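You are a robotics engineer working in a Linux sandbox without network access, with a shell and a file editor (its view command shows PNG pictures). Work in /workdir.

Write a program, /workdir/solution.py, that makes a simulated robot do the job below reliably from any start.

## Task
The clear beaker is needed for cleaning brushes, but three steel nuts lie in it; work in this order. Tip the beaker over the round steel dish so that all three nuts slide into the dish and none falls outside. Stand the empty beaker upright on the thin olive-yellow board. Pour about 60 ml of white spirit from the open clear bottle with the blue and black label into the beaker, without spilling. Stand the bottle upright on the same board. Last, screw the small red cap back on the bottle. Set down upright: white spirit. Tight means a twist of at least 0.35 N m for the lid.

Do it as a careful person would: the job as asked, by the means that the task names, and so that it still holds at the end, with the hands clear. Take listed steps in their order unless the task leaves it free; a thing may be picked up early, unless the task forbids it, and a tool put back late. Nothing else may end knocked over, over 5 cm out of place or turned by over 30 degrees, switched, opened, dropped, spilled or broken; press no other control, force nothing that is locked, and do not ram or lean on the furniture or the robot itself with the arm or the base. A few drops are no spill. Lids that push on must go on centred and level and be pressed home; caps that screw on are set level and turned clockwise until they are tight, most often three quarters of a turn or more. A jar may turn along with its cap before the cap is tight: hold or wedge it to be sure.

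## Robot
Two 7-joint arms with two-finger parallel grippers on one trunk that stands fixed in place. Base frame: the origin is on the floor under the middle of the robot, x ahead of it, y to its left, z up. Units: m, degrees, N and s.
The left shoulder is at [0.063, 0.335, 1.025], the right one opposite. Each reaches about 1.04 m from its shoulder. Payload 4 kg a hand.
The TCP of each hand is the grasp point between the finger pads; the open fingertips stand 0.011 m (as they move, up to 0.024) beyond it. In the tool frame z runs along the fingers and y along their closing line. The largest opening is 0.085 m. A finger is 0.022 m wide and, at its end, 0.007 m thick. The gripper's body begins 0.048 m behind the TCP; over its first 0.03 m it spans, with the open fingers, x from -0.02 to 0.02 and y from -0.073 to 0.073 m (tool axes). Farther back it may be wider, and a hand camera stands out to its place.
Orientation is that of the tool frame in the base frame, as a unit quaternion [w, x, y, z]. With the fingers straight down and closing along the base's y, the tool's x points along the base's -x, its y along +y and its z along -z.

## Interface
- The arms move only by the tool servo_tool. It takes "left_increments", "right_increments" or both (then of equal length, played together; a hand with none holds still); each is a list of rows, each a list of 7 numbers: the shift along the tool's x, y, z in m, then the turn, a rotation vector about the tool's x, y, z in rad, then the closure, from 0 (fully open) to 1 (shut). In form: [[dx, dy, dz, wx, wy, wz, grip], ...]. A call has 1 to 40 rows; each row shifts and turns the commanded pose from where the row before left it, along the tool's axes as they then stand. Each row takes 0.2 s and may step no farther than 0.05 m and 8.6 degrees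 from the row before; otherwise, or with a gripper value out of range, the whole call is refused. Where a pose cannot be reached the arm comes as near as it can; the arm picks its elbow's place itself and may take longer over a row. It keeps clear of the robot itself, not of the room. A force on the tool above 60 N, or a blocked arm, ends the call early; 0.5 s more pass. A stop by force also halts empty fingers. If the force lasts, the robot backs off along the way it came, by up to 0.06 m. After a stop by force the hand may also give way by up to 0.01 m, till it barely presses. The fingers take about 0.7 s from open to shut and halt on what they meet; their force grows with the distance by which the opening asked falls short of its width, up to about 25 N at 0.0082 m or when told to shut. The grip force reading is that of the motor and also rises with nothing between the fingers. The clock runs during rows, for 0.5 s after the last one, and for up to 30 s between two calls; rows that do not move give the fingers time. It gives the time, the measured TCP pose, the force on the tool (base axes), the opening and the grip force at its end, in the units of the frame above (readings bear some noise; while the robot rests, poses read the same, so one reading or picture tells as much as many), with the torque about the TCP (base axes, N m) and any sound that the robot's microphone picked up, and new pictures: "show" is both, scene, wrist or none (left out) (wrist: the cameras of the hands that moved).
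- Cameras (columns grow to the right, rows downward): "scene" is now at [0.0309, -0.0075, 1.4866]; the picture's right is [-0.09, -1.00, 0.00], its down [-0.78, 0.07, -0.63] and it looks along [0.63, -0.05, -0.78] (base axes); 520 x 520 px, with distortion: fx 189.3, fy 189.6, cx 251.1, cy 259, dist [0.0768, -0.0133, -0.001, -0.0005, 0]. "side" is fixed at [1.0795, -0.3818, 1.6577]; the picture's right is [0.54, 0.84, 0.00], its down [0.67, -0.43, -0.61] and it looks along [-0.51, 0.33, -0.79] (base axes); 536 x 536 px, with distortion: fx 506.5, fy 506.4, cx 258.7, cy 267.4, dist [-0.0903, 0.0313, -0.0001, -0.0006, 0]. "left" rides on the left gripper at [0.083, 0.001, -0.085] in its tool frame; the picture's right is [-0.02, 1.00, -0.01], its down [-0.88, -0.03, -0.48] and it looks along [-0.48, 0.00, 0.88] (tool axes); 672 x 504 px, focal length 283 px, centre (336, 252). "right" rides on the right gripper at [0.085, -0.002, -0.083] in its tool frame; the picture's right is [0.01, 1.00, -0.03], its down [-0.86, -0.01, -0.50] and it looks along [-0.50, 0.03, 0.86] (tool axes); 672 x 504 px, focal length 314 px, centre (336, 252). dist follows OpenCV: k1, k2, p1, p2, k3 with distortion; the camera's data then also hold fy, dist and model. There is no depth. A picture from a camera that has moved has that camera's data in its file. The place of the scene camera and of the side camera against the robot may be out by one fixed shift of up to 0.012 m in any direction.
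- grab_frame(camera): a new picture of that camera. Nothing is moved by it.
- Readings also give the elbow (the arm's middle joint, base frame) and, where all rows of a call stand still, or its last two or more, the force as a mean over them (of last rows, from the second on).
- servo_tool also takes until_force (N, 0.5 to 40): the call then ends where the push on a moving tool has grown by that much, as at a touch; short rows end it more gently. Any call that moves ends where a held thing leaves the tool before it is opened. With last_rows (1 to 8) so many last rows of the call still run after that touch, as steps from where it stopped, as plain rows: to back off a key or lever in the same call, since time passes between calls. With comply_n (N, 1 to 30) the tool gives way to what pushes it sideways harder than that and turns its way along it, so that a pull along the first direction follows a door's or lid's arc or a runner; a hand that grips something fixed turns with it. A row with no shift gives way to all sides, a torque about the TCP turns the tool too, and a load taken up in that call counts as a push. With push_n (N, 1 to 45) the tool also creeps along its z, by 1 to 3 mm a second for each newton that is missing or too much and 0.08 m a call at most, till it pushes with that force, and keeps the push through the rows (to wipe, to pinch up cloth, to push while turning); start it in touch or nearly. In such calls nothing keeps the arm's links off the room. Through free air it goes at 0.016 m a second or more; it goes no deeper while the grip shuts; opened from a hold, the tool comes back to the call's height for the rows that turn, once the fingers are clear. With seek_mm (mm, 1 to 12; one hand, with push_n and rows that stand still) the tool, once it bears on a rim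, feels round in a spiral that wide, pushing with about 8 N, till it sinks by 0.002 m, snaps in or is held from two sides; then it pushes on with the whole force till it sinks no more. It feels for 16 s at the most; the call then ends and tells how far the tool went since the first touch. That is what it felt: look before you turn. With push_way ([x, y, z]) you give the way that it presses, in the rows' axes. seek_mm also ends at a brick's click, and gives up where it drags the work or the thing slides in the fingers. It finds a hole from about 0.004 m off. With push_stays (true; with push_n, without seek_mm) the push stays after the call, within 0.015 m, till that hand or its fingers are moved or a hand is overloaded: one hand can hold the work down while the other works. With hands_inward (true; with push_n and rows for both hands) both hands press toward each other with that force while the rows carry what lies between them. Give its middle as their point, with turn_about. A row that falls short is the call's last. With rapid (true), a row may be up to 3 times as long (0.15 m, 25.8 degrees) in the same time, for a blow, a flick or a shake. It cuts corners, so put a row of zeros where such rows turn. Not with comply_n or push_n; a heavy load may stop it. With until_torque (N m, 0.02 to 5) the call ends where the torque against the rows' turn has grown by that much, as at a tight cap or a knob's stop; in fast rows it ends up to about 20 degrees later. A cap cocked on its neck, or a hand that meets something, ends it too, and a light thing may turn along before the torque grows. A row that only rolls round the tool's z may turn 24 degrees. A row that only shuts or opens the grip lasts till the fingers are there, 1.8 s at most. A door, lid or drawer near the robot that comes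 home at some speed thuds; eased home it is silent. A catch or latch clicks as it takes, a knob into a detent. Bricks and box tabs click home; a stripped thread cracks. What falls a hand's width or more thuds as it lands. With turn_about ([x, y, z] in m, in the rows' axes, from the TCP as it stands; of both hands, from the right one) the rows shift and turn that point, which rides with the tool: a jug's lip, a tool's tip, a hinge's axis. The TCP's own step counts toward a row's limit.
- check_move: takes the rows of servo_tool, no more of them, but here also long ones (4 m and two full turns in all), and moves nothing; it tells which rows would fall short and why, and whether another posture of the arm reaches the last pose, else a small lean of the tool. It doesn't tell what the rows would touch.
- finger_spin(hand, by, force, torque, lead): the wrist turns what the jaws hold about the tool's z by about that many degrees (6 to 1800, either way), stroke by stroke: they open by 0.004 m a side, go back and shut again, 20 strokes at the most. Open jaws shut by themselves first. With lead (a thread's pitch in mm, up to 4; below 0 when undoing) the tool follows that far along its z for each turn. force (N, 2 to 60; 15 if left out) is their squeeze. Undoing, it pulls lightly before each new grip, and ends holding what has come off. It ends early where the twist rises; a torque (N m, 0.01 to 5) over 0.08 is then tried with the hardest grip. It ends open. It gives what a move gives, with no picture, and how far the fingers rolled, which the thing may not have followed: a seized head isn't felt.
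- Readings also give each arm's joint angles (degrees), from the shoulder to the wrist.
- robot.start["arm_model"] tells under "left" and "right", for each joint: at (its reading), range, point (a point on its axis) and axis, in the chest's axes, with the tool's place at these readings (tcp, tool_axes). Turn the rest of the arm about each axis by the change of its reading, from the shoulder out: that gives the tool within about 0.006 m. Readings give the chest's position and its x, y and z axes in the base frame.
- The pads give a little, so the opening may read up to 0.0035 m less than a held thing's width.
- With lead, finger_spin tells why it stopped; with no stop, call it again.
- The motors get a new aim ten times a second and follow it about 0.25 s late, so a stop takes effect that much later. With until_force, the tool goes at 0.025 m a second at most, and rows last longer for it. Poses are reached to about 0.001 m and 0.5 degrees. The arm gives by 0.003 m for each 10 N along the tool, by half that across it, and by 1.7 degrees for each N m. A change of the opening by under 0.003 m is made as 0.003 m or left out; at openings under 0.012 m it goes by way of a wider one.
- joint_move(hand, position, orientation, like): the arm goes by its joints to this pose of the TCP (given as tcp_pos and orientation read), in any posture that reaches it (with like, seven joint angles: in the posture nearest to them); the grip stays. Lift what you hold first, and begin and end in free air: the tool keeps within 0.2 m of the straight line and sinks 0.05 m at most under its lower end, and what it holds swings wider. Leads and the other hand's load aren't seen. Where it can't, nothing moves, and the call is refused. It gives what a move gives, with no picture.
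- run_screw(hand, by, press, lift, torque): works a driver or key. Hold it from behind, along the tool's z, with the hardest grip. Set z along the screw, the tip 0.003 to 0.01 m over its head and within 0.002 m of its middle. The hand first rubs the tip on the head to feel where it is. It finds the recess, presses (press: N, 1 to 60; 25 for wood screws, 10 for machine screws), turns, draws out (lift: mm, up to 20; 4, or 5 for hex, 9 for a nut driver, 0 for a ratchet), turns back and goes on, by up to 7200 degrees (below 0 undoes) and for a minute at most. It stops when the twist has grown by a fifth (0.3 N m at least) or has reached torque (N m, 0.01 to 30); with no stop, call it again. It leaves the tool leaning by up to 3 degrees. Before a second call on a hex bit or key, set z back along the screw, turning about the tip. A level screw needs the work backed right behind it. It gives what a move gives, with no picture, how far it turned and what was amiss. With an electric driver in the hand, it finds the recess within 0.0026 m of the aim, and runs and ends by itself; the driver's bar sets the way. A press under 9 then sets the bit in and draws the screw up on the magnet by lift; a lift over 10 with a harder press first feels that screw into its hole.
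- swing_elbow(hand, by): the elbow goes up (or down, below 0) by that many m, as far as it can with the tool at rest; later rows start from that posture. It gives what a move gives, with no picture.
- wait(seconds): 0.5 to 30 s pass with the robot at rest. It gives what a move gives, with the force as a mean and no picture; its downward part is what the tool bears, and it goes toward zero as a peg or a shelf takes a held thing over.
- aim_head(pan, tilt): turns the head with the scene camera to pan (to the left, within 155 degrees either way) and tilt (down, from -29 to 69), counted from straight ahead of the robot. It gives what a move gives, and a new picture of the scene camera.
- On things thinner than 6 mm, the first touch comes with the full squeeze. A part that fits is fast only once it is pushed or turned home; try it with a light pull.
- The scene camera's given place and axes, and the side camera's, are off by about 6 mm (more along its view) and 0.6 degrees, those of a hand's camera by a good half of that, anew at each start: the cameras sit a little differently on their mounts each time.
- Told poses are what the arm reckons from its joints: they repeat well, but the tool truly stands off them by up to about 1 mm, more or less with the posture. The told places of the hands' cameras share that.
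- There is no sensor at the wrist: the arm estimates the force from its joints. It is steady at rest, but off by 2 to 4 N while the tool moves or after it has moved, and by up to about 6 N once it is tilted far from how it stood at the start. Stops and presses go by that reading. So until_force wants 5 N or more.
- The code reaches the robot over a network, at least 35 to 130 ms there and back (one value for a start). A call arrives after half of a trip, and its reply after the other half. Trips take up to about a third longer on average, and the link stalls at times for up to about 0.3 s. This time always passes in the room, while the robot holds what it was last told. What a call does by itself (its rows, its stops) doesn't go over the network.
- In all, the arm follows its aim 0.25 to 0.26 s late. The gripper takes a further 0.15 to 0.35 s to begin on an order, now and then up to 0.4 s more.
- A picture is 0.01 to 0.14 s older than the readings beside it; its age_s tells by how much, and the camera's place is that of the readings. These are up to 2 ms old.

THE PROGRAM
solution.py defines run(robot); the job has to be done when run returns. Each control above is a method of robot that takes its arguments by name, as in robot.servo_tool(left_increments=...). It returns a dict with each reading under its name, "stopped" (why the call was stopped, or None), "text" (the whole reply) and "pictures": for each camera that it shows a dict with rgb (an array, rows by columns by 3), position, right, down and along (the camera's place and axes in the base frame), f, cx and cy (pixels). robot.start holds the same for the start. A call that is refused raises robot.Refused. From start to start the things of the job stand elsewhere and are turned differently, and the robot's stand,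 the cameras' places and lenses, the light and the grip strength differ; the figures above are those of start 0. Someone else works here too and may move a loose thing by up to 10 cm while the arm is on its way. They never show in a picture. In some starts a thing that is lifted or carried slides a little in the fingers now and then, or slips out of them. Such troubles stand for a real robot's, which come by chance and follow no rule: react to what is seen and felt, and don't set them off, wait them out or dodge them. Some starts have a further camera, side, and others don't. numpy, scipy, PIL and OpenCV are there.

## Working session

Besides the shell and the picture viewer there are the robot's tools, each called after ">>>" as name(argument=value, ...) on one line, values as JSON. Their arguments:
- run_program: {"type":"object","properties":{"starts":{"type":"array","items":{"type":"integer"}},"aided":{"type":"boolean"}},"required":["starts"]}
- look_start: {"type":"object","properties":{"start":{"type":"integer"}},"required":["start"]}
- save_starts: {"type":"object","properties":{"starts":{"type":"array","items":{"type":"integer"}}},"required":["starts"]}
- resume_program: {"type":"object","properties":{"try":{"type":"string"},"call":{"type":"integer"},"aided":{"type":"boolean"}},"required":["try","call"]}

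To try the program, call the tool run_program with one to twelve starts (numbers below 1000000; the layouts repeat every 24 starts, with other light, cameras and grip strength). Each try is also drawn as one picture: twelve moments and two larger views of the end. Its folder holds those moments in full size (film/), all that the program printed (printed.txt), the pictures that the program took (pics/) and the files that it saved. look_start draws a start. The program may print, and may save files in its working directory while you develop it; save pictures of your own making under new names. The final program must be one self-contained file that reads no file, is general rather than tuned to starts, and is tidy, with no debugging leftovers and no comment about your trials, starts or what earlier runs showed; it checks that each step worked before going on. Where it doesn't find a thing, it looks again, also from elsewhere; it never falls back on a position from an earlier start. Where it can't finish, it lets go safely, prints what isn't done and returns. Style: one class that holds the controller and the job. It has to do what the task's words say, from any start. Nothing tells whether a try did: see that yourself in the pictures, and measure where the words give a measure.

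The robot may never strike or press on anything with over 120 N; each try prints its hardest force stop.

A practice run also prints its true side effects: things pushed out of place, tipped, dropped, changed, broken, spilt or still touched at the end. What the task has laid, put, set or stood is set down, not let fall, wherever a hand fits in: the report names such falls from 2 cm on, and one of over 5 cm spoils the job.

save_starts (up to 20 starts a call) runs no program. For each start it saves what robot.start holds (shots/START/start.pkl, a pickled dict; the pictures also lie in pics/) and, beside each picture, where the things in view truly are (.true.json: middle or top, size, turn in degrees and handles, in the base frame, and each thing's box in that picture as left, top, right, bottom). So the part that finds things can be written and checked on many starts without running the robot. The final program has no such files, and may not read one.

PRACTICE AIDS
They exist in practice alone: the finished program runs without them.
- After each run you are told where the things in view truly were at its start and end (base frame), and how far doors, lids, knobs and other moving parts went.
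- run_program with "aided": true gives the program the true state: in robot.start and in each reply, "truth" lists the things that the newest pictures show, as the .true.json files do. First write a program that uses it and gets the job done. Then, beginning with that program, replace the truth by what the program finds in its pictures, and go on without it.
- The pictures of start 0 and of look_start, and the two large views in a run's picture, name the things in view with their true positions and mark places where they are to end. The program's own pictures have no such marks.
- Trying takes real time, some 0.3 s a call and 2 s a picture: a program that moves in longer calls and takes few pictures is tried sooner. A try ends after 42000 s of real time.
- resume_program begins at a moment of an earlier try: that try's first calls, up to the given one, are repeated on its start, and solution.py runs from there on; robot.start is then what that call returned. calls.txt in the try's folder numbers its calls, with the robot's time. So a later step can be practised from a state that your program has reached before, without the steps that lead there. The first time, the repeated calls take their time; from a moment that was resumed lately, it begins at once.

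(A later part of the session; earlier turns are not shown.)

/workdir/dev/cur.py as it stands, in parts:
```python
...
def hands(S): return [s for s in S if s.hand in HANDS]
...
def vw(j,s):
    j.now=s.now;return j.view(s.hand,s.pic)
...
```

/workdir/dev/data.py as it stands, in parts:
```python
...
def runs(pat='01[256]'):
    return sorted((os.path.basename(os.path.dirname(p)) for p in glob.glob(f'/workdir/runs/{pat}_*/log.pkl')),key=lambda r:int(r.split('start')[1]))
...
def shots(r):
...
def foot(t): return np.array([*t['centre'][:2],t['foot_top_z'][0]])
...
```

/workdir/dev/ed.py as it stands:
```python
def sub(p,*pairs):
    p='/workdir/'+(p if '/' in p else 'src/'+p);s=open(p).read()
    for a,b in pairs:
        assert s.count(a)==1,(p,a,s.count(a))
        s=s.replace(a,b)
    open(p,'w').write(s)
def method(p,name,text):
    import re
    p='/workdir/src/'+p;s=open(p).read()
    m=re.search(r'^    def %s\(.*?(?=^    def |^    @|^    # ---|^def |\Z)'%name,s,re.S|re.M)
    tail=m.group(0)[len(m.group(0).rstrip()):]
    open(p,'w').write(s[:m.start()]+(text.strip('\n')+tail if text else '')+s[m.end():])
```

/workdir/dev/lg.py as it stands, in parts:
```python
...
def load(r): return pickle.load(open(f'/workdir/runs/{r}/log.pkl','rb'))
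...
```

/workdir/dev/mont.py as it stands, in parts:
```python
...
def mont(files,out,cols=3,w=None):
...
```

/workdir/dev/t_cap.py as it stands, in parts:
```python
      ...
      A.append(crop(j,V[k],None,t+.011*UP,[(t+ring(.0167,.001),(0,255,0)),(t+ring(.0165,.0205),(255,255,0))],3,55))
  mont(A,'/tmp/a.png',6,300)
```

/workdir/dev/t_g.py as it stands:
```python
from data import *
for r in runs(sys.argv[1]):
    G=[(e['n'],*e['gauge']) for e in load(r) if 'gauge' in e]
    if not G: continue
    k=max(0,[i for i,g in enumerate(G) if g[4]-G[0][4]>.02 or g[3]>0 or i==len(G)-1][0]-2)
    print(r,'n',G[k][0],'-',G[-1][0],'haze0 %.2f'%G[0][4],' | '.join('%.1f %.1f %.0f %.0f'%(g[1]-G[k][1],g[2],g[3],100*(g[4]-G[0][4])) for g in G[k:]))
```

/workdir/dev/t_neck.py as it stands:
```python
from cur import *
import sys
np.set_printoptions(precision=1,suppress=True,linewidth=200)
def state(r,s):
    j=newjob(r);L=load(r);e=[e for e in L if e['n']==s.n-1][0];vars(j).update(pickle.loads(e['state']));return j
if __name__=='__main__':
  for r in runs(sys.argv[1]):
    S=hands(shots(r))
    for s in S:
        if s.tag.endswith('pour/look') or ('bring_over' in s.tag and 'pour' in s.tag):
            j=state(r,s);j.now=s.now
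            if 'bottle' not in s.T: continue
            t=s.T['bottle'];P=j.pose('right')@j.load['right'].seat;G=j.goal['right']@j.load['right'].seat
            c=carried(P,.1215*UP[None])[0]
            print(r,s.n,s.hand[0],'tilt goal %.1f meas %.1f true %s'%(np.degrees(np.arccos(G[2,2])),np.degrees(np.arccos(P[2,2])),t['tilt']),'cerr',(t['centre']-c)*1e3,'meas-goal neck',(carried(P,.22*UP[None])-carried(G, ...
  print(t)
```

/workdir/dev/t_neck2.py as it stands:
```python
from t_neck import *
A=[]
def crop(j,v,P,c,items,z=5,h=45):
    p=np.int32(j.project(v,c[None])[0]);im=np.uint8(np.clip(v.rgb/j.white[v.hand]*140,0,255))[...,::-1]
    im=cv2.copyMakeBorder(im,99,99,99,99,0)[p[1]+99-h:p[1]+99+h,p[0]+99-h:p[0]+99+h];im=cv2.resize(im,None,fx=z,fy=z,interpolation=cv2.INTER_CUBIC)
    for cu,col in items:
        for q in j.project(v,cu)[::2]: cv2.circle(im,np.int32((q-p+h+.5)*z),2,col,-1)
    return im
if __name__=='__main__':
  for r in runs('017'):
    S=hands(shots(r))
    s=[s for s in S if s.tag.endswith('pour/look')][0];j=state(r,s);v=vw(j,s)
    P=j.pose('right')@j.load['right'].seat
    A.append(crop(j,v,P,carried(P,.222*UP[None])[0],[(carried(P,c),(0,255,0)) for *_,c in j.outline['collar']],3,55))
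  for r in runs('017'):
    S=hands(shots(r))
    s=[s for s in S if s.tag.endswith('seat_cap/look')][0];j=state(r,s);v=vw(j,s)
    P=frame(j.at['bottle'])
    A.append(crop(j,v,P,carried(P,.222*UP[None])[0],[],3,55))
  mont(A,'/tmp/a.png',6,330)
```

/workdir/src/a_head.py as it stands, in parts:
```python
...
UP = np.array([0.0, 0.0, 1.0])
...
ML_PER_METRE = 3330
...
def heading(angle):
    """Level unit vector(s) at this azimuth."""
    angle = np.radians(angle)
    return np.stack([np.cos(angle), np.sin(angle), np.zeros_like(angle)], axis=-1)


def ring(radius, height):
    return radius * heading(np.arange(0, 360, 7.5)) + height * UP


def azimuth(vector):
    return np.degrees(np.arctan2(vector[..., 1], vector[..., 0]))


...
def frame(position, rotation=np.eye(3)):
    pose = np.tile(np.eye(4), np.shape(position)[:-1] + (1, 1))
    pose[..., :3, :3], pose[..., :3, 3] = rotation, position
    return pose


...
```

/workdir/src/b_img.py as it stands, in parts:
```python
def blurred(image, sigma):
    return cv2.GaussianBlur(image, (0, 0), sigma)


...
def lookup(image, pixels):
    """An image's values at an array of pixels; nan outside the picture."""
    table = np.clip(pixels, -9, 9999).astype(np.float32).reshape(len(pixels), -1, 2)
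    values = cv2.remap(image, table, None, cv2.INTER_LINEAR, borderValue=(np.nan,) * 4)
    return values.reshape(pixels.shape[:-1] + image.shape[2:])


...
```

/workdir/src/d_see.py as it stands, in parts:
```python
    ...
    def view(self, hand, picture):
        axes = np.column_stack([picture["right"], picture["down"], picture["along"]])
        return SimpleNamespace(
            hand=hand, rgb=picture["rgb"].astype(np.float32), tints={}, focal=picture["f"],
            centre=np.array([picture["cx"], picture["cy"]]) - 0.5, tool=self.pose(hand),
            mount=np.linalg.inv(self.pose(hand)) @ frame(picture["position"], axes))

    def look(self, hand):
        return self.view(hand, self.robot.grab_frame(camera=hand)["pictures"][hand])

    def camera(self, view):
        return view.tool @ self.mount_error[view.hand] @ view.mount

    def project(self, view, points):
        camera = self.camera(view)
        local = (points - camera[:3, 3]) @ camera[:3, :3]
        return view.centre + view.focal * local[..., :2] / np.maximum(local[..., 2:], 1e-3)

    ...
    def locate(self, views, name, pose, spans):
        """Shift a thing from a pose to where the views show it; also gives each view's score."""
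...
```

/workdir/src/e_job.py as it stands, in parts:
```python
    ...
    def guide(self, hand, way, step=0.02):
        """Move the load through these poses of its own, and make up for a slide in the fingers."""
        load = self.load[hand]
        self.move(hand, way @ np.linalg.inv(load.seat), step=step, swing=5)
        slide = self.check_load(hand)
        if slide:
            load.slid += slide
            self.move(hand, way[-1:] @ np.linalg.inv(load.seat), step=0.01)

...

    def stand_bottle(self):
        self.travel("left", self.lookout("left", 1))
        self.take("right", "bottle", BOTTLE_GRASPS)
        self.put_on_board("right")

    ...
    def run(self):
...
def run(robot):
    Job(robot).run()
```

```bash
cd /workdir/dev && cat > t_gv.py <<'E'
from t_neck import *
def pours(r):
    L=load(r);G={e['n']:e['gauge'] for e in L if 'gauge' in e};S=[s for s in hands(shots(r)) if s.n in G]
    j=state(r,S[0]);g0=G[S[0].n]
    for s in S: s.g=G[s.n]
    k=max(1,[i for i,s in enumerate(S) if s.g[3]-g0[3]>.02 or s.g[2]>0 or i==len(S)-1][0]-1)
    return j,S,k
def cropb(j,s,w=200,top=.125):
    v=vw(j,s);f=j.at['beaker'];p=j.project(v,np.vstack([f+ring(.04,-.005),f+ring(.04,top)]));a,b=np.int32(np.maximum(p.min(0),0)),np.int32(p.max(0))
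    im=np.uint8(np.clip(v.rgb/j.white[v.hand]*170,0,255))[a[1]:b[1],a[0]:b[0],::-1]
    im=cv2.resize(im,(w,int(w*(top+.03)/.085)),interpolation=cv2.INTER_CUBIC);cv2.putText(im,'%s:%d %.0f %.0f'%(s.run.split('t')[-1],s.n,s.g[1],s.g[2]),(2,14),0,.5,(0,255,255),1);return im
if __name__=='__main__':
  A=[]
  for r in sys.argv[1:]:
    j,S,k=pours(r);ss=S[k+1:k+9];ss+=[S[-1]]*(8-len(ss))
    A+=[cropb(j,s,240) for s in ss]
  mont(A,'/tmp/a.png',8,240)
E
python3 t_gv.py 018_start0 018_start5 018_start22
```

```text
(no output)
```

View /tmp/a.png

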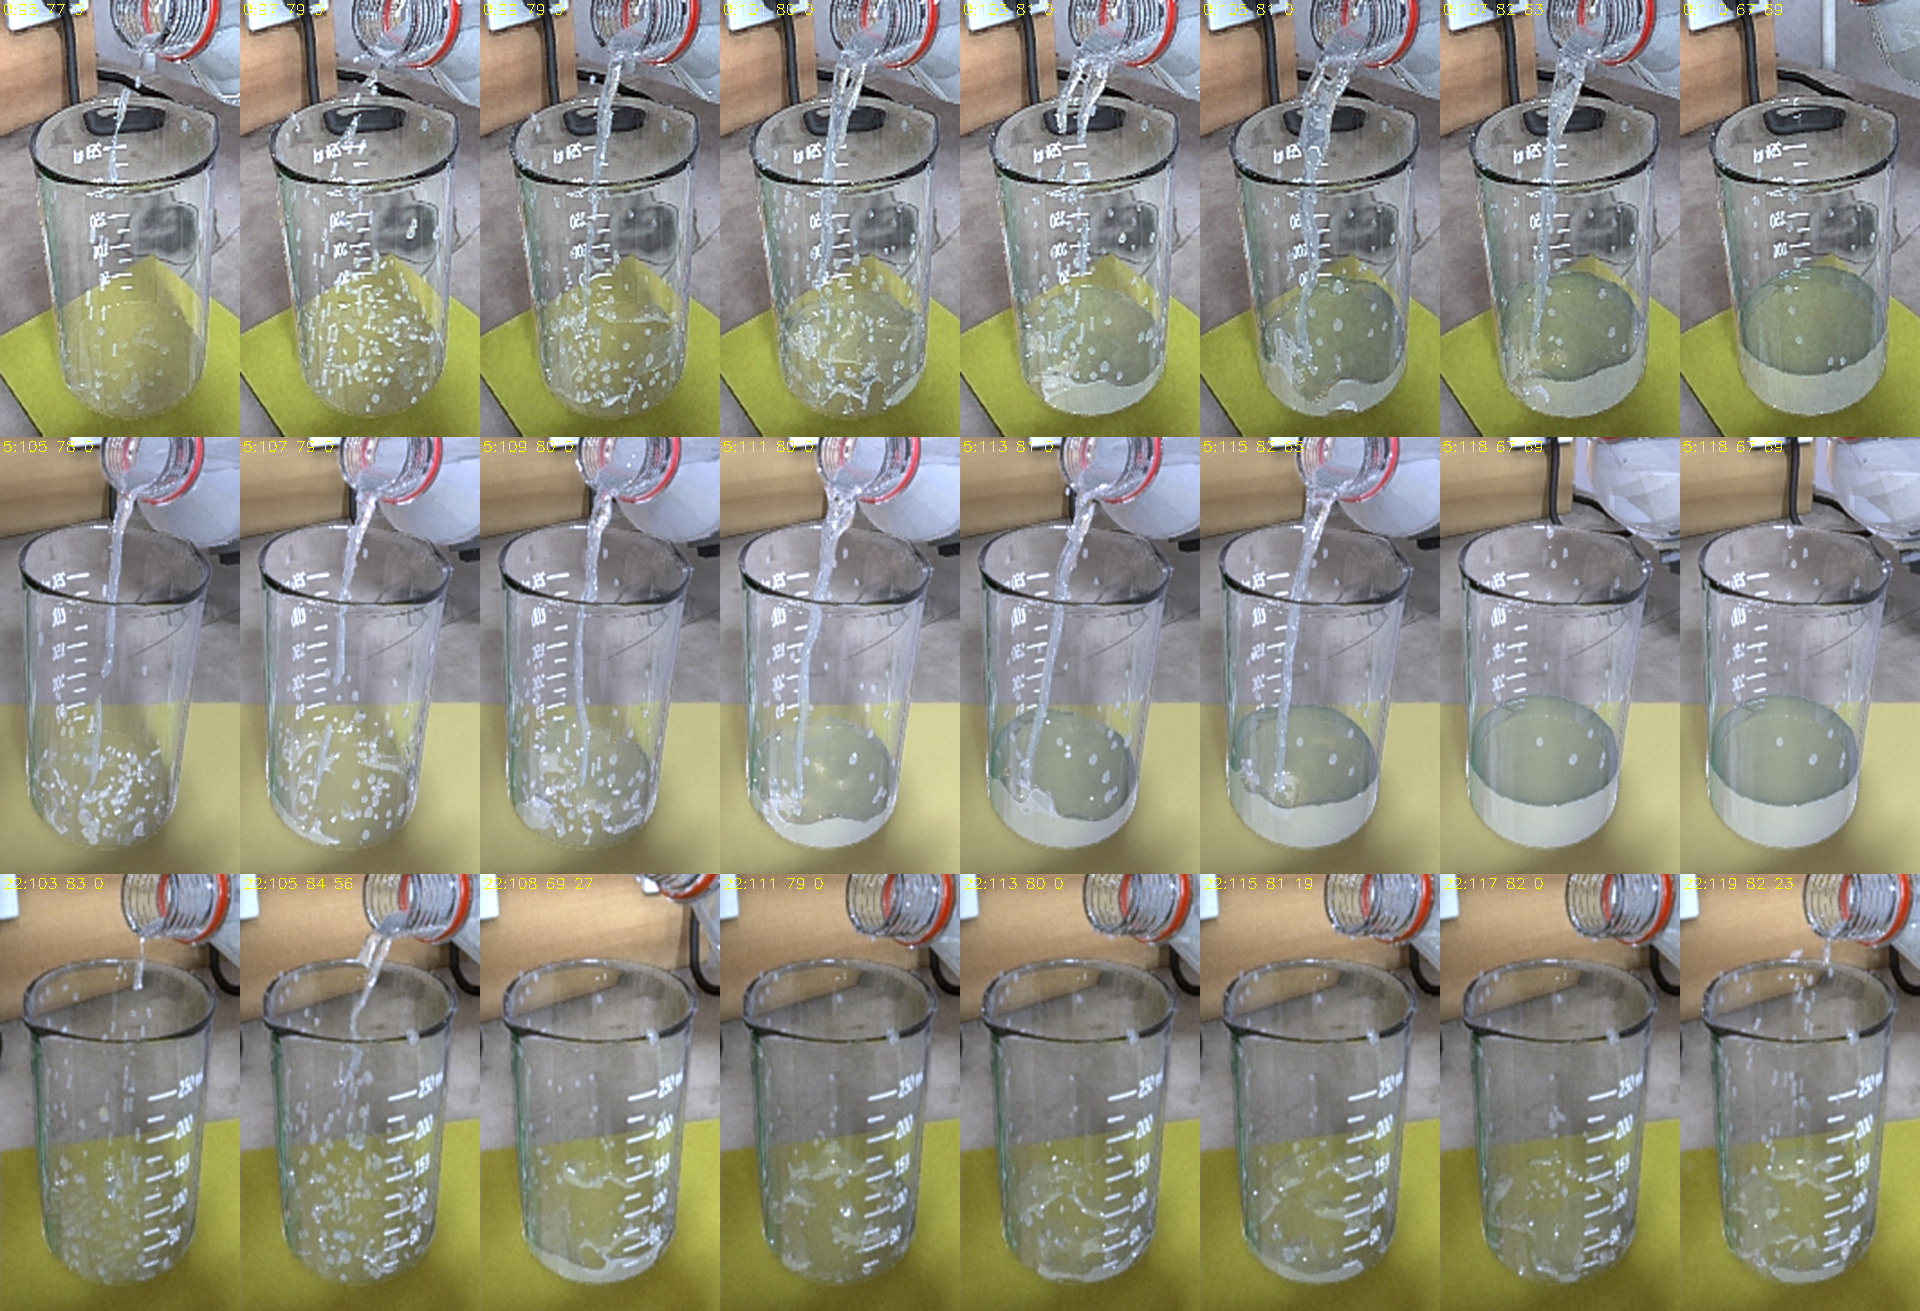

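```bash
cd /workdir/dev && cat > t_gc.py <<'E'
from t_gv import *
A=[]
for r in runs('018'):
    j,S,k=pours(r);s=S[-1];v=vw(j,s);f=j.at['beaker']
    f,sc=j.locate([v],'beaker',frame(f),(.004,.004))
    H=np.arange(.04,-.006,-.0001);fr=azimuth(j.camera(v)[:3,3]-f)+np.linspace(-70,70,460)
    im=lookup(v.rgb/j.white['left']*170,j.project(v,f+.0335*heading(fr)+H[:,None,None]*UP))
    im=np.uint8(np.clip(im,0,255))[...,::-1].copy()
    for z in range(0,40,5): cv2.line(im,(0,400-z*10),(25,400-z*10),(0,0,255));cv2.line(im,(220,400-z*10),(240,400-z*10),(0,0,255));cv2.putText(im,str(z),(0,398-z*10),0,.4,(0,0,255))
    cv2.putText(im,'%s %.0f'%(r,s.g[2]),(50,15),0,.5,(0,0,0));A.append(im);print(r,(f-foot(s.T['beaker']))*1e3,(j.at['beaker']-foot(s.T['beaker']))*1e3)
mont(A,'/tmp/a.png',4,460)
E
python3 t_gc.py
```

```text
018_start0 [-0.1  3.6  1.5] [ 2.8 -0.2  0. ]
018_start4 [-1.5 -0.6  0.6] [-0.5 -1.3 -1.3]
018_start5 [0.1 3.5 0.7] [ 1.5  1.4 -1.8]
018_start9 [-1.4  0.3  2. ] [-1.8  0.7  2.1]
018_start11 [-1.1  1.7  1.4] [ 3.1 -0.1 -1. ]
018_start15 [ 0.2 -2.4  1. ] [ 0.4 -2.2  1.3]
018_start20 [-3.1  1.4 -0.2] [-3.4  0.4  2.5]
018_start22 [ 3.9 -5.  -2.8] [ 0.6 -3.4 -1.9]
```

View /tmp/a.png

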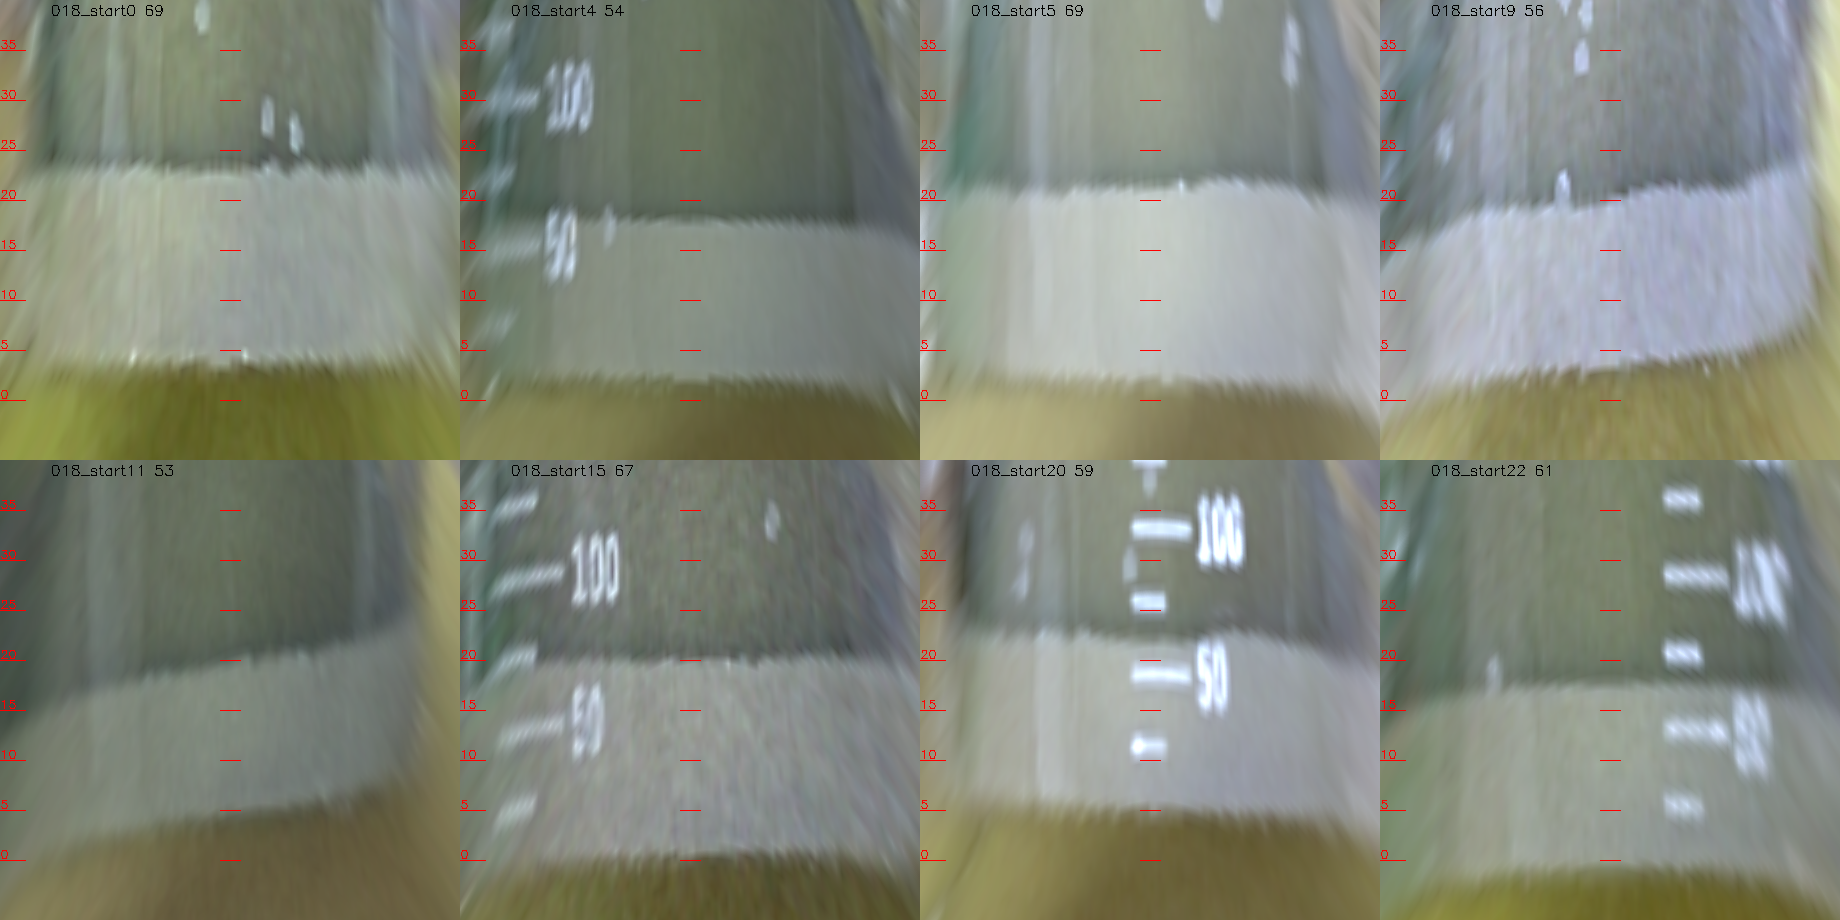

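```bash
cd /workdir/dev && cat > t_gb.py <<'E'
from t_gv import *
A=[]
for r in runs('018'):
    S=[s for s in hands(shots(r)) if s.hand=='right' and 'check_load' in s.tag]
    a=[s for s in S if 'pour' in s.tag and 'carry' in s.tag][-1];b=[s for s in S if 'stand_bottle' in s.tag][-1];B=[]
    for s in(a,b):
        j=state(r,a);v=vw(j,s);P=v.tool@j.load['right'].seat;f=P[:3,3]
        H=np.arange(.165,.075,-.0002);fr=azimuth(j.camera(v)[:3,3]-f)+180+np.linspace(-50,50,220)
        im=lookup(v.rgb/j.white['right']*170,j.project(v,f+.039*heading(fr)+H[:,None,None]*UP))
        im=np.uint8(np.clip(im,0,255))[...,::-1].copy();B.append(im)
    im=np.hstack(B)
    for z in range(80,165,5): y=(165-z)*5;cv2.line(im,(212,y),(228,y),(0,0,255));cv2.putText(im,str(z),(0,y+4),0,.4,(0,0,255))
    cv2.putText(im,'%s %.0f'%(r,pours(r)[1][-1].g[2]),(50,15),0,.5,(0,255,255));A.append(im)
mont(A,'/tmp/a.png',4,440)
E
python3 t_gb.py
```

```text
(no output)
```

View /tmp/a.png

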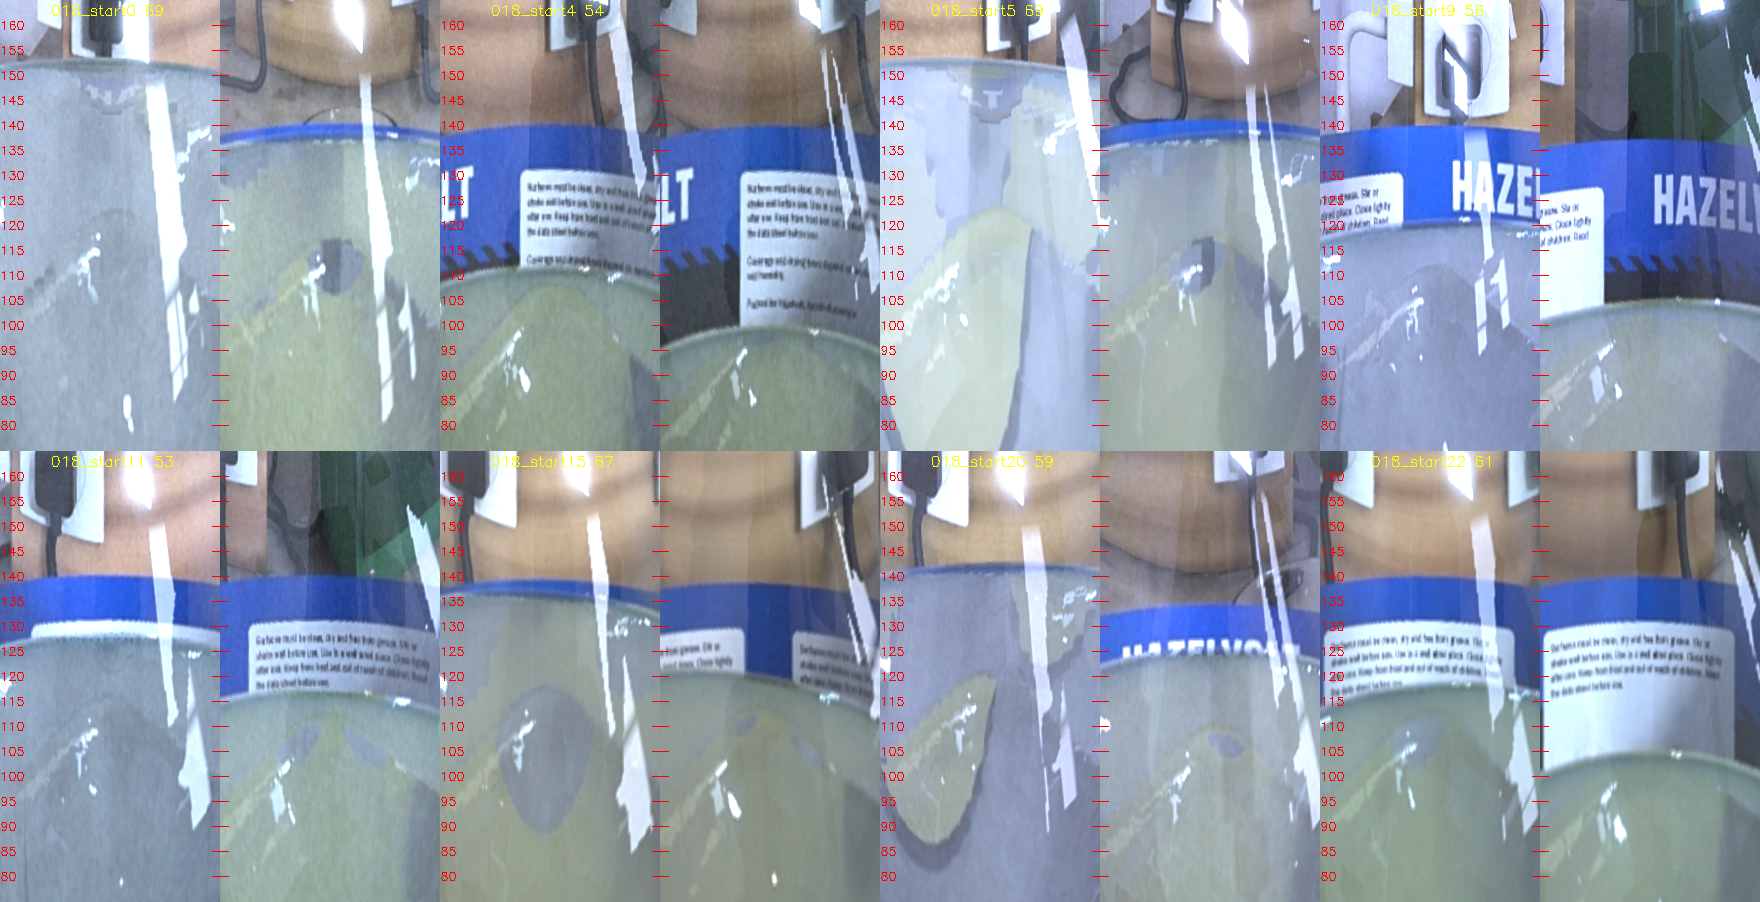

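```bash
cd /workdir/dev && cat > t_gn.py <<'E'
from t_gv import *
from scipy.ndimage import gaussian_filter
def gauge(self,view):
    foot, heights = self.at["beaker"], np.arange(-0.01, 0.05, 0.0003)
    front = azimuth(self.camera(view)[:3, 3] - foot) + np.arange(-55, 55, 0.5)
    wall = foot + 0.033 * heading(front) + heights[:, None, None] * UP
    colours = np.log(lookup(view.rgb, self.project(view, wall)) + 8)
    pale = cv2.morphologyEx(blurred(colours @ [0.25, 0.25, 0.5],1.5), cv2.MORPH_OPEN, np.ones((9, 25)))
    steps = 7 * gaussian_filter(pale, (2.5,4), order=(1, 0))
    low = np.argmax(steps[heights < 0.011],axis=0)
    high = np.argmin(steps*(np.arange(len(heights))[:,None]>low),axis=0)
    c=np.arange(len(front))
    ok=np.minimum(steps[low,c],-steps[high,c])>.07
    ml=ok*ML_PER_METRE*(heights[high]-heights[low])
    im=np.uint8(np.clip(np.exp(colours)/self.white['left']*160,0,255))[...,::-1].copy()
    im[low,c]=(0,255,0);im[high[ok],c[ok]]=(0,0,255);im[high[~ok],c[~ok]]=(255,0,0)
    return np.sort(ml)[30:-30].mean(),im[::-1].copy()
if __name__=='__main__':
  A=[]
  for r in runs('018'):
    j,S,k=pours(r);o=[]
    for i,s in enumerate(S[k:]):
        m,im=gauge(j,vw(j,s));cv2.putText(im,'%s:%d %.0f'%(r[9:],s.n,m),(2,14),0,.5,(0,255,255));o.append((m,im))
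    print(r,' '.join('%.0f'%m for m,_ in o))
    o=o[1:9] if len(o)>12 else o[-8:]
    A+=[im for _,im in o]+[o[-1][1]]*(8-len(o))
  mont(A,'/tmp/a.png',8,220)
E
python3 t_gn.py
```

```text
018_start0 0 0 54 37 46 50 49 64 68
018_start4 0 5 28 48 47 54
018_start5 0 33 33 22 35 51 63 67
018_start9 0 0 14 17 32 44 56
018_start11 0 13 10 11 28 39 52
018_start15 16 24 36 43 43 32 54 59 67
018_start20 32 28 28 76 22 21 21 25 22 28 27 61 48 44 45 46 46 45 44 48 50 58
018_start22 28 27 54 30 58 30 26 57 47 35 35 37 33 40 44 44 45 44 45 47 52 49 54 61
```

View /tmp/a.png

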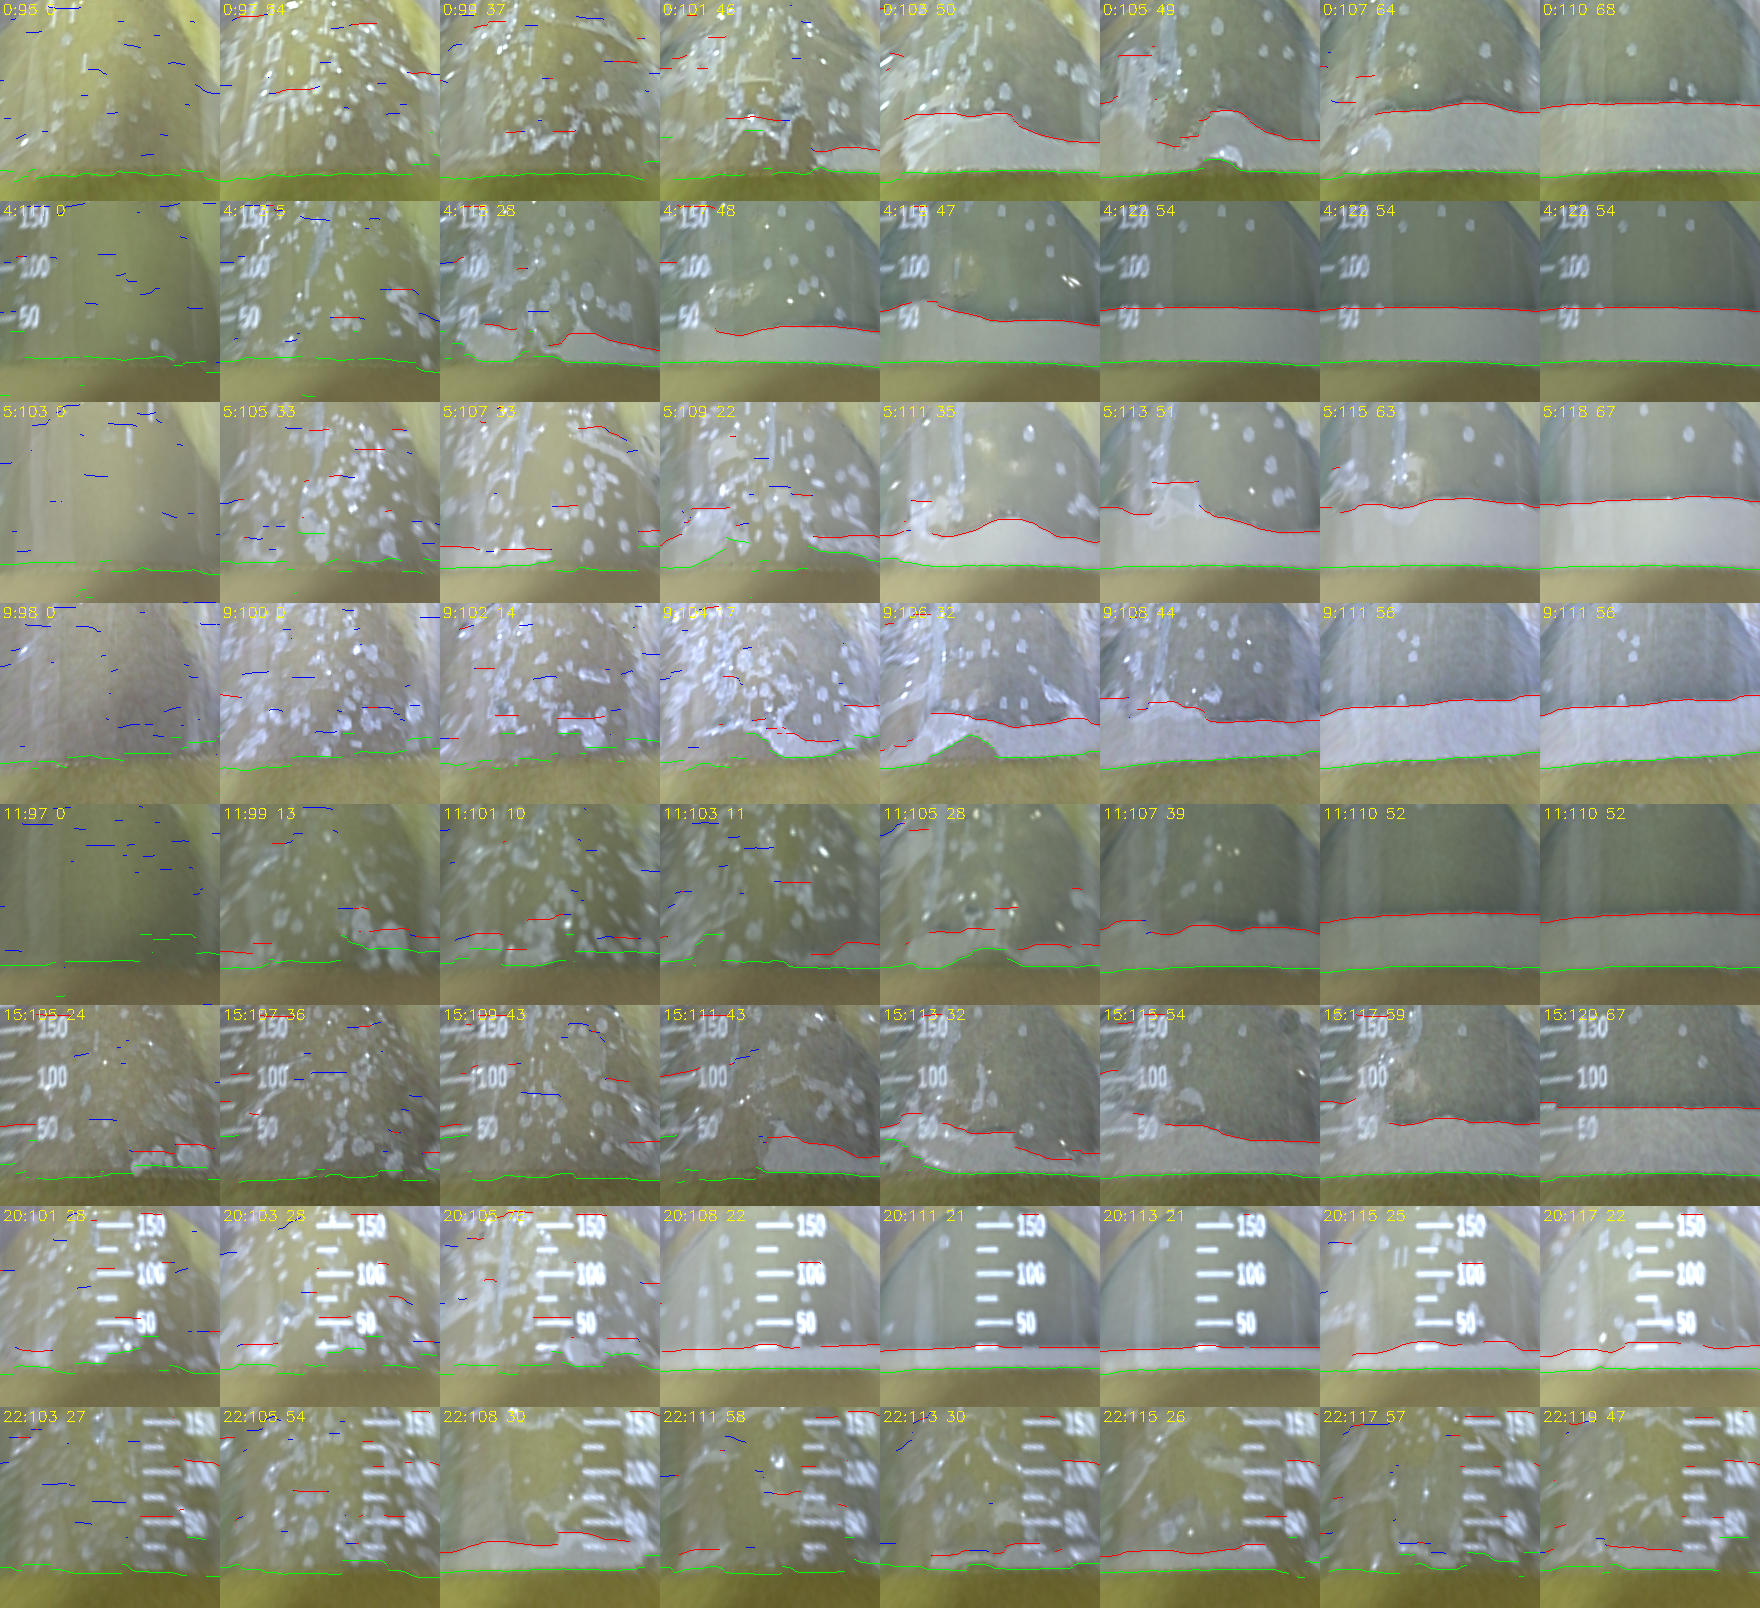

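```bash
cd /workdir/dev && cat > t_gn.py <<'E'
from t_gv import *
def gauge(self,view):
    foot, heights = self.at["beaker"], np.arange(-0.01, 0.06, 0.0003)
    front = azimuth(self.camera(view)[:3, 3] - foot) + np.arange(-55, 55, 0.5)
    wall = foot + 0.033 * heading(front) + heights[:, None, None] * UP
    colours = np.log(lookup(view.rgb, self.project(view, wall)) + 8)
    pale = cv2.morphologyEx(blurred(colours @ [0.25, 0.25, 0.5],2), cv2.MORPH_OPEN, np.ones((9, 25)))
    rises = pale[8:70] - pale[:62]
    rows = np.argmax(rises, axis=0) + np.arange(10,160)[:,None]
    dimmest = np.minimum.accumulate(np.take_along_axis(pale, rows, axis=0))
    falls = dimmest[:-8] - dimmest[8:]
    depths = (np.argmax(falls,axis=0) + 10) * 0.0003
    st=np.minimum(rises.max(axis=0), falls.max(axis=0));ok = st > 0.07
    low=np.argmax(rises,axis=0)+4;high=low+np.argmax(falls,axis=0)+10
    c=np.arange(len(front))
    im=np.uint8(np.clip(np.exp(colours)/self.white['left']*160,0,255))[...,::-1].copy()
    im[low,c]=(0,255,0);im[high[ok],c[ok]]=(0,0,255);im[high[~ok],c[~ok]]=(255,0,0)
    return (ML_PER_METRE*np.percentile(depths[ok],[30,50,70]).mean() if ok.mean()>.4 else 0),im[:160][::-1].copy(),ok.mean(),np.median(st)
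if __name__=='__main__':
  A=[]
  for r in runs('018'):
    j,S,k=pours(r);o=[]
    for i,s in enumerate(S[k:]):
        m,im,f,st=gauge(j,vw(j,s));cv2.putText(im,'%s:%d %.0f'%(r[9:],s.n,m),(2,14),0,.5,(0,255,255));o.append(((m,f*10),im))
    print(r,' '.join('%.0f/%.0f'%m for m,_ in o),st)
    o=o[1:9] if len(o)>12 else o[-8:]
    A+=[im for _,im in o]+[o[-1][1]]*(8-len(o))
  mont(A,'/tmp/a.png',8,220)
E
python3 t_gn.py
```

```text
018_start0 0/0 0/0 0/0 0/0 0/4 50/9 43/10 64/9 69/10 0.29534428982199756
018_start4 0/0 0/0 25/8 36/9 47/10 54/10 0.3153117837054644
018_start5 0/0 0/2 18/6 26/7 35/10 51/10 65/10 67/10 0.29629430798972756
018_start9 0/0 0/0 0/2 22/4 31/10 43/9 57/10 0.2904917230646564
018_start11 0/0 18/6 17/6 22/4 23/8 40/10 53/10 0.2725007013042555
018_start15 0/1 19/4 0/2 0/1 26/6 32/10 44/9 53/9 68/10 0.30769700256969745
018_start20 0/0 0/4 0/3 0/3 22/10 21/10 21/10 24/9 22/10 24/10 26/10 52/8 49/10 44/10 45/10 47/10 46/10 44/10 44/10 49/10 50/10 59/10 0.2975631596852222
018_start22 0/0 0/1 0/2 29/10 0/3 20/7 20/9 0/4 24/7 28/10 23/9 29/10 33/10 38/10 45/10 45/10 46/10 45/10 45/10 48/10 53/10 50/10 55/10 63/10 0.29966735854525783
```

```bash
cd /workdir/dev && python3 - <<'E'
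from ed import *
method('d_see.py','gauge','''
    def gauge(self, view):
        """The millilitres in the beaker, and how bluish its bottom is.

        The first drops lay a bluish film on the olive board; more liquid shows as a pale band
        on the beaker's front wall, whose wavy top is followed column by column.
        """
        foot, pitch = self.at["beaker"], 0.0003
        front = azimuth(self.camera(view)[:3, 3] - foot) + np.arange(-55, 55, 0.5)
        wall = foot + 0.033 * heading(front) + np.arange(-35, 200)[:, None, None] * pitch * UP
        colours = np.log(np.nan_to_num(lookup(view.rgb, self.project(view, wall))) + 8)
        haze = np.mean(colours[50:150] @ [-1, 0, 1])
        pale = cv2.morphologyEx(blurred(colours @ [0.25, 0.25, 0.5], 2), cv2.MORPH_OPEN,
                                np.ones((9, 25)))
        rises = pale[8:70] - pale[:62]
        upward = np.argmax(rises, axis=0) + np.arange(10, 170)[:, None]
        dimmest = np.minimum.accumulate(np.take_along_axis(pale, upward, axis=0))
        falls = dimmest[:-8] - dimmest[8:]
        banded = np.minimum(rises.max(axis=0), falls.max(axis=0)) > 0.07
        if banded.mean() < 0.4:
            return 0.0, haze
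        depths = (np.argmax(falls, axis=0)[banded] + 10) * pitch
        return ML_PER_METRE * np.percentile(depths, [30, 50, 70]).mean(), haze

    def contents(self):
        """The gauge's mean over a few pictures, which evens out the sloshing."""
        return np.mean([self.gauge(self.look("left")) for _ in range(3)], axis=0)
''')
E
cat > t_c2.py <<'E'
from t_neck import *
from t_neck2 import crop
r='018_start22';A=[]
for s in hands(shots(r)):
    if s.n in(178,180,182,186,201,203,205,223,225,227,231,299,301,303,378,380) and 'cap' in s.T:
        j=state(r,s);v=vw(j,s);A.append(crop(j,v,None,np.array(s.T['cap']['centre']),[],2,60))
mont(A,'/tmp/a.png',8,240)
E
python3 t_c2.py
```

```text
(no output)
```

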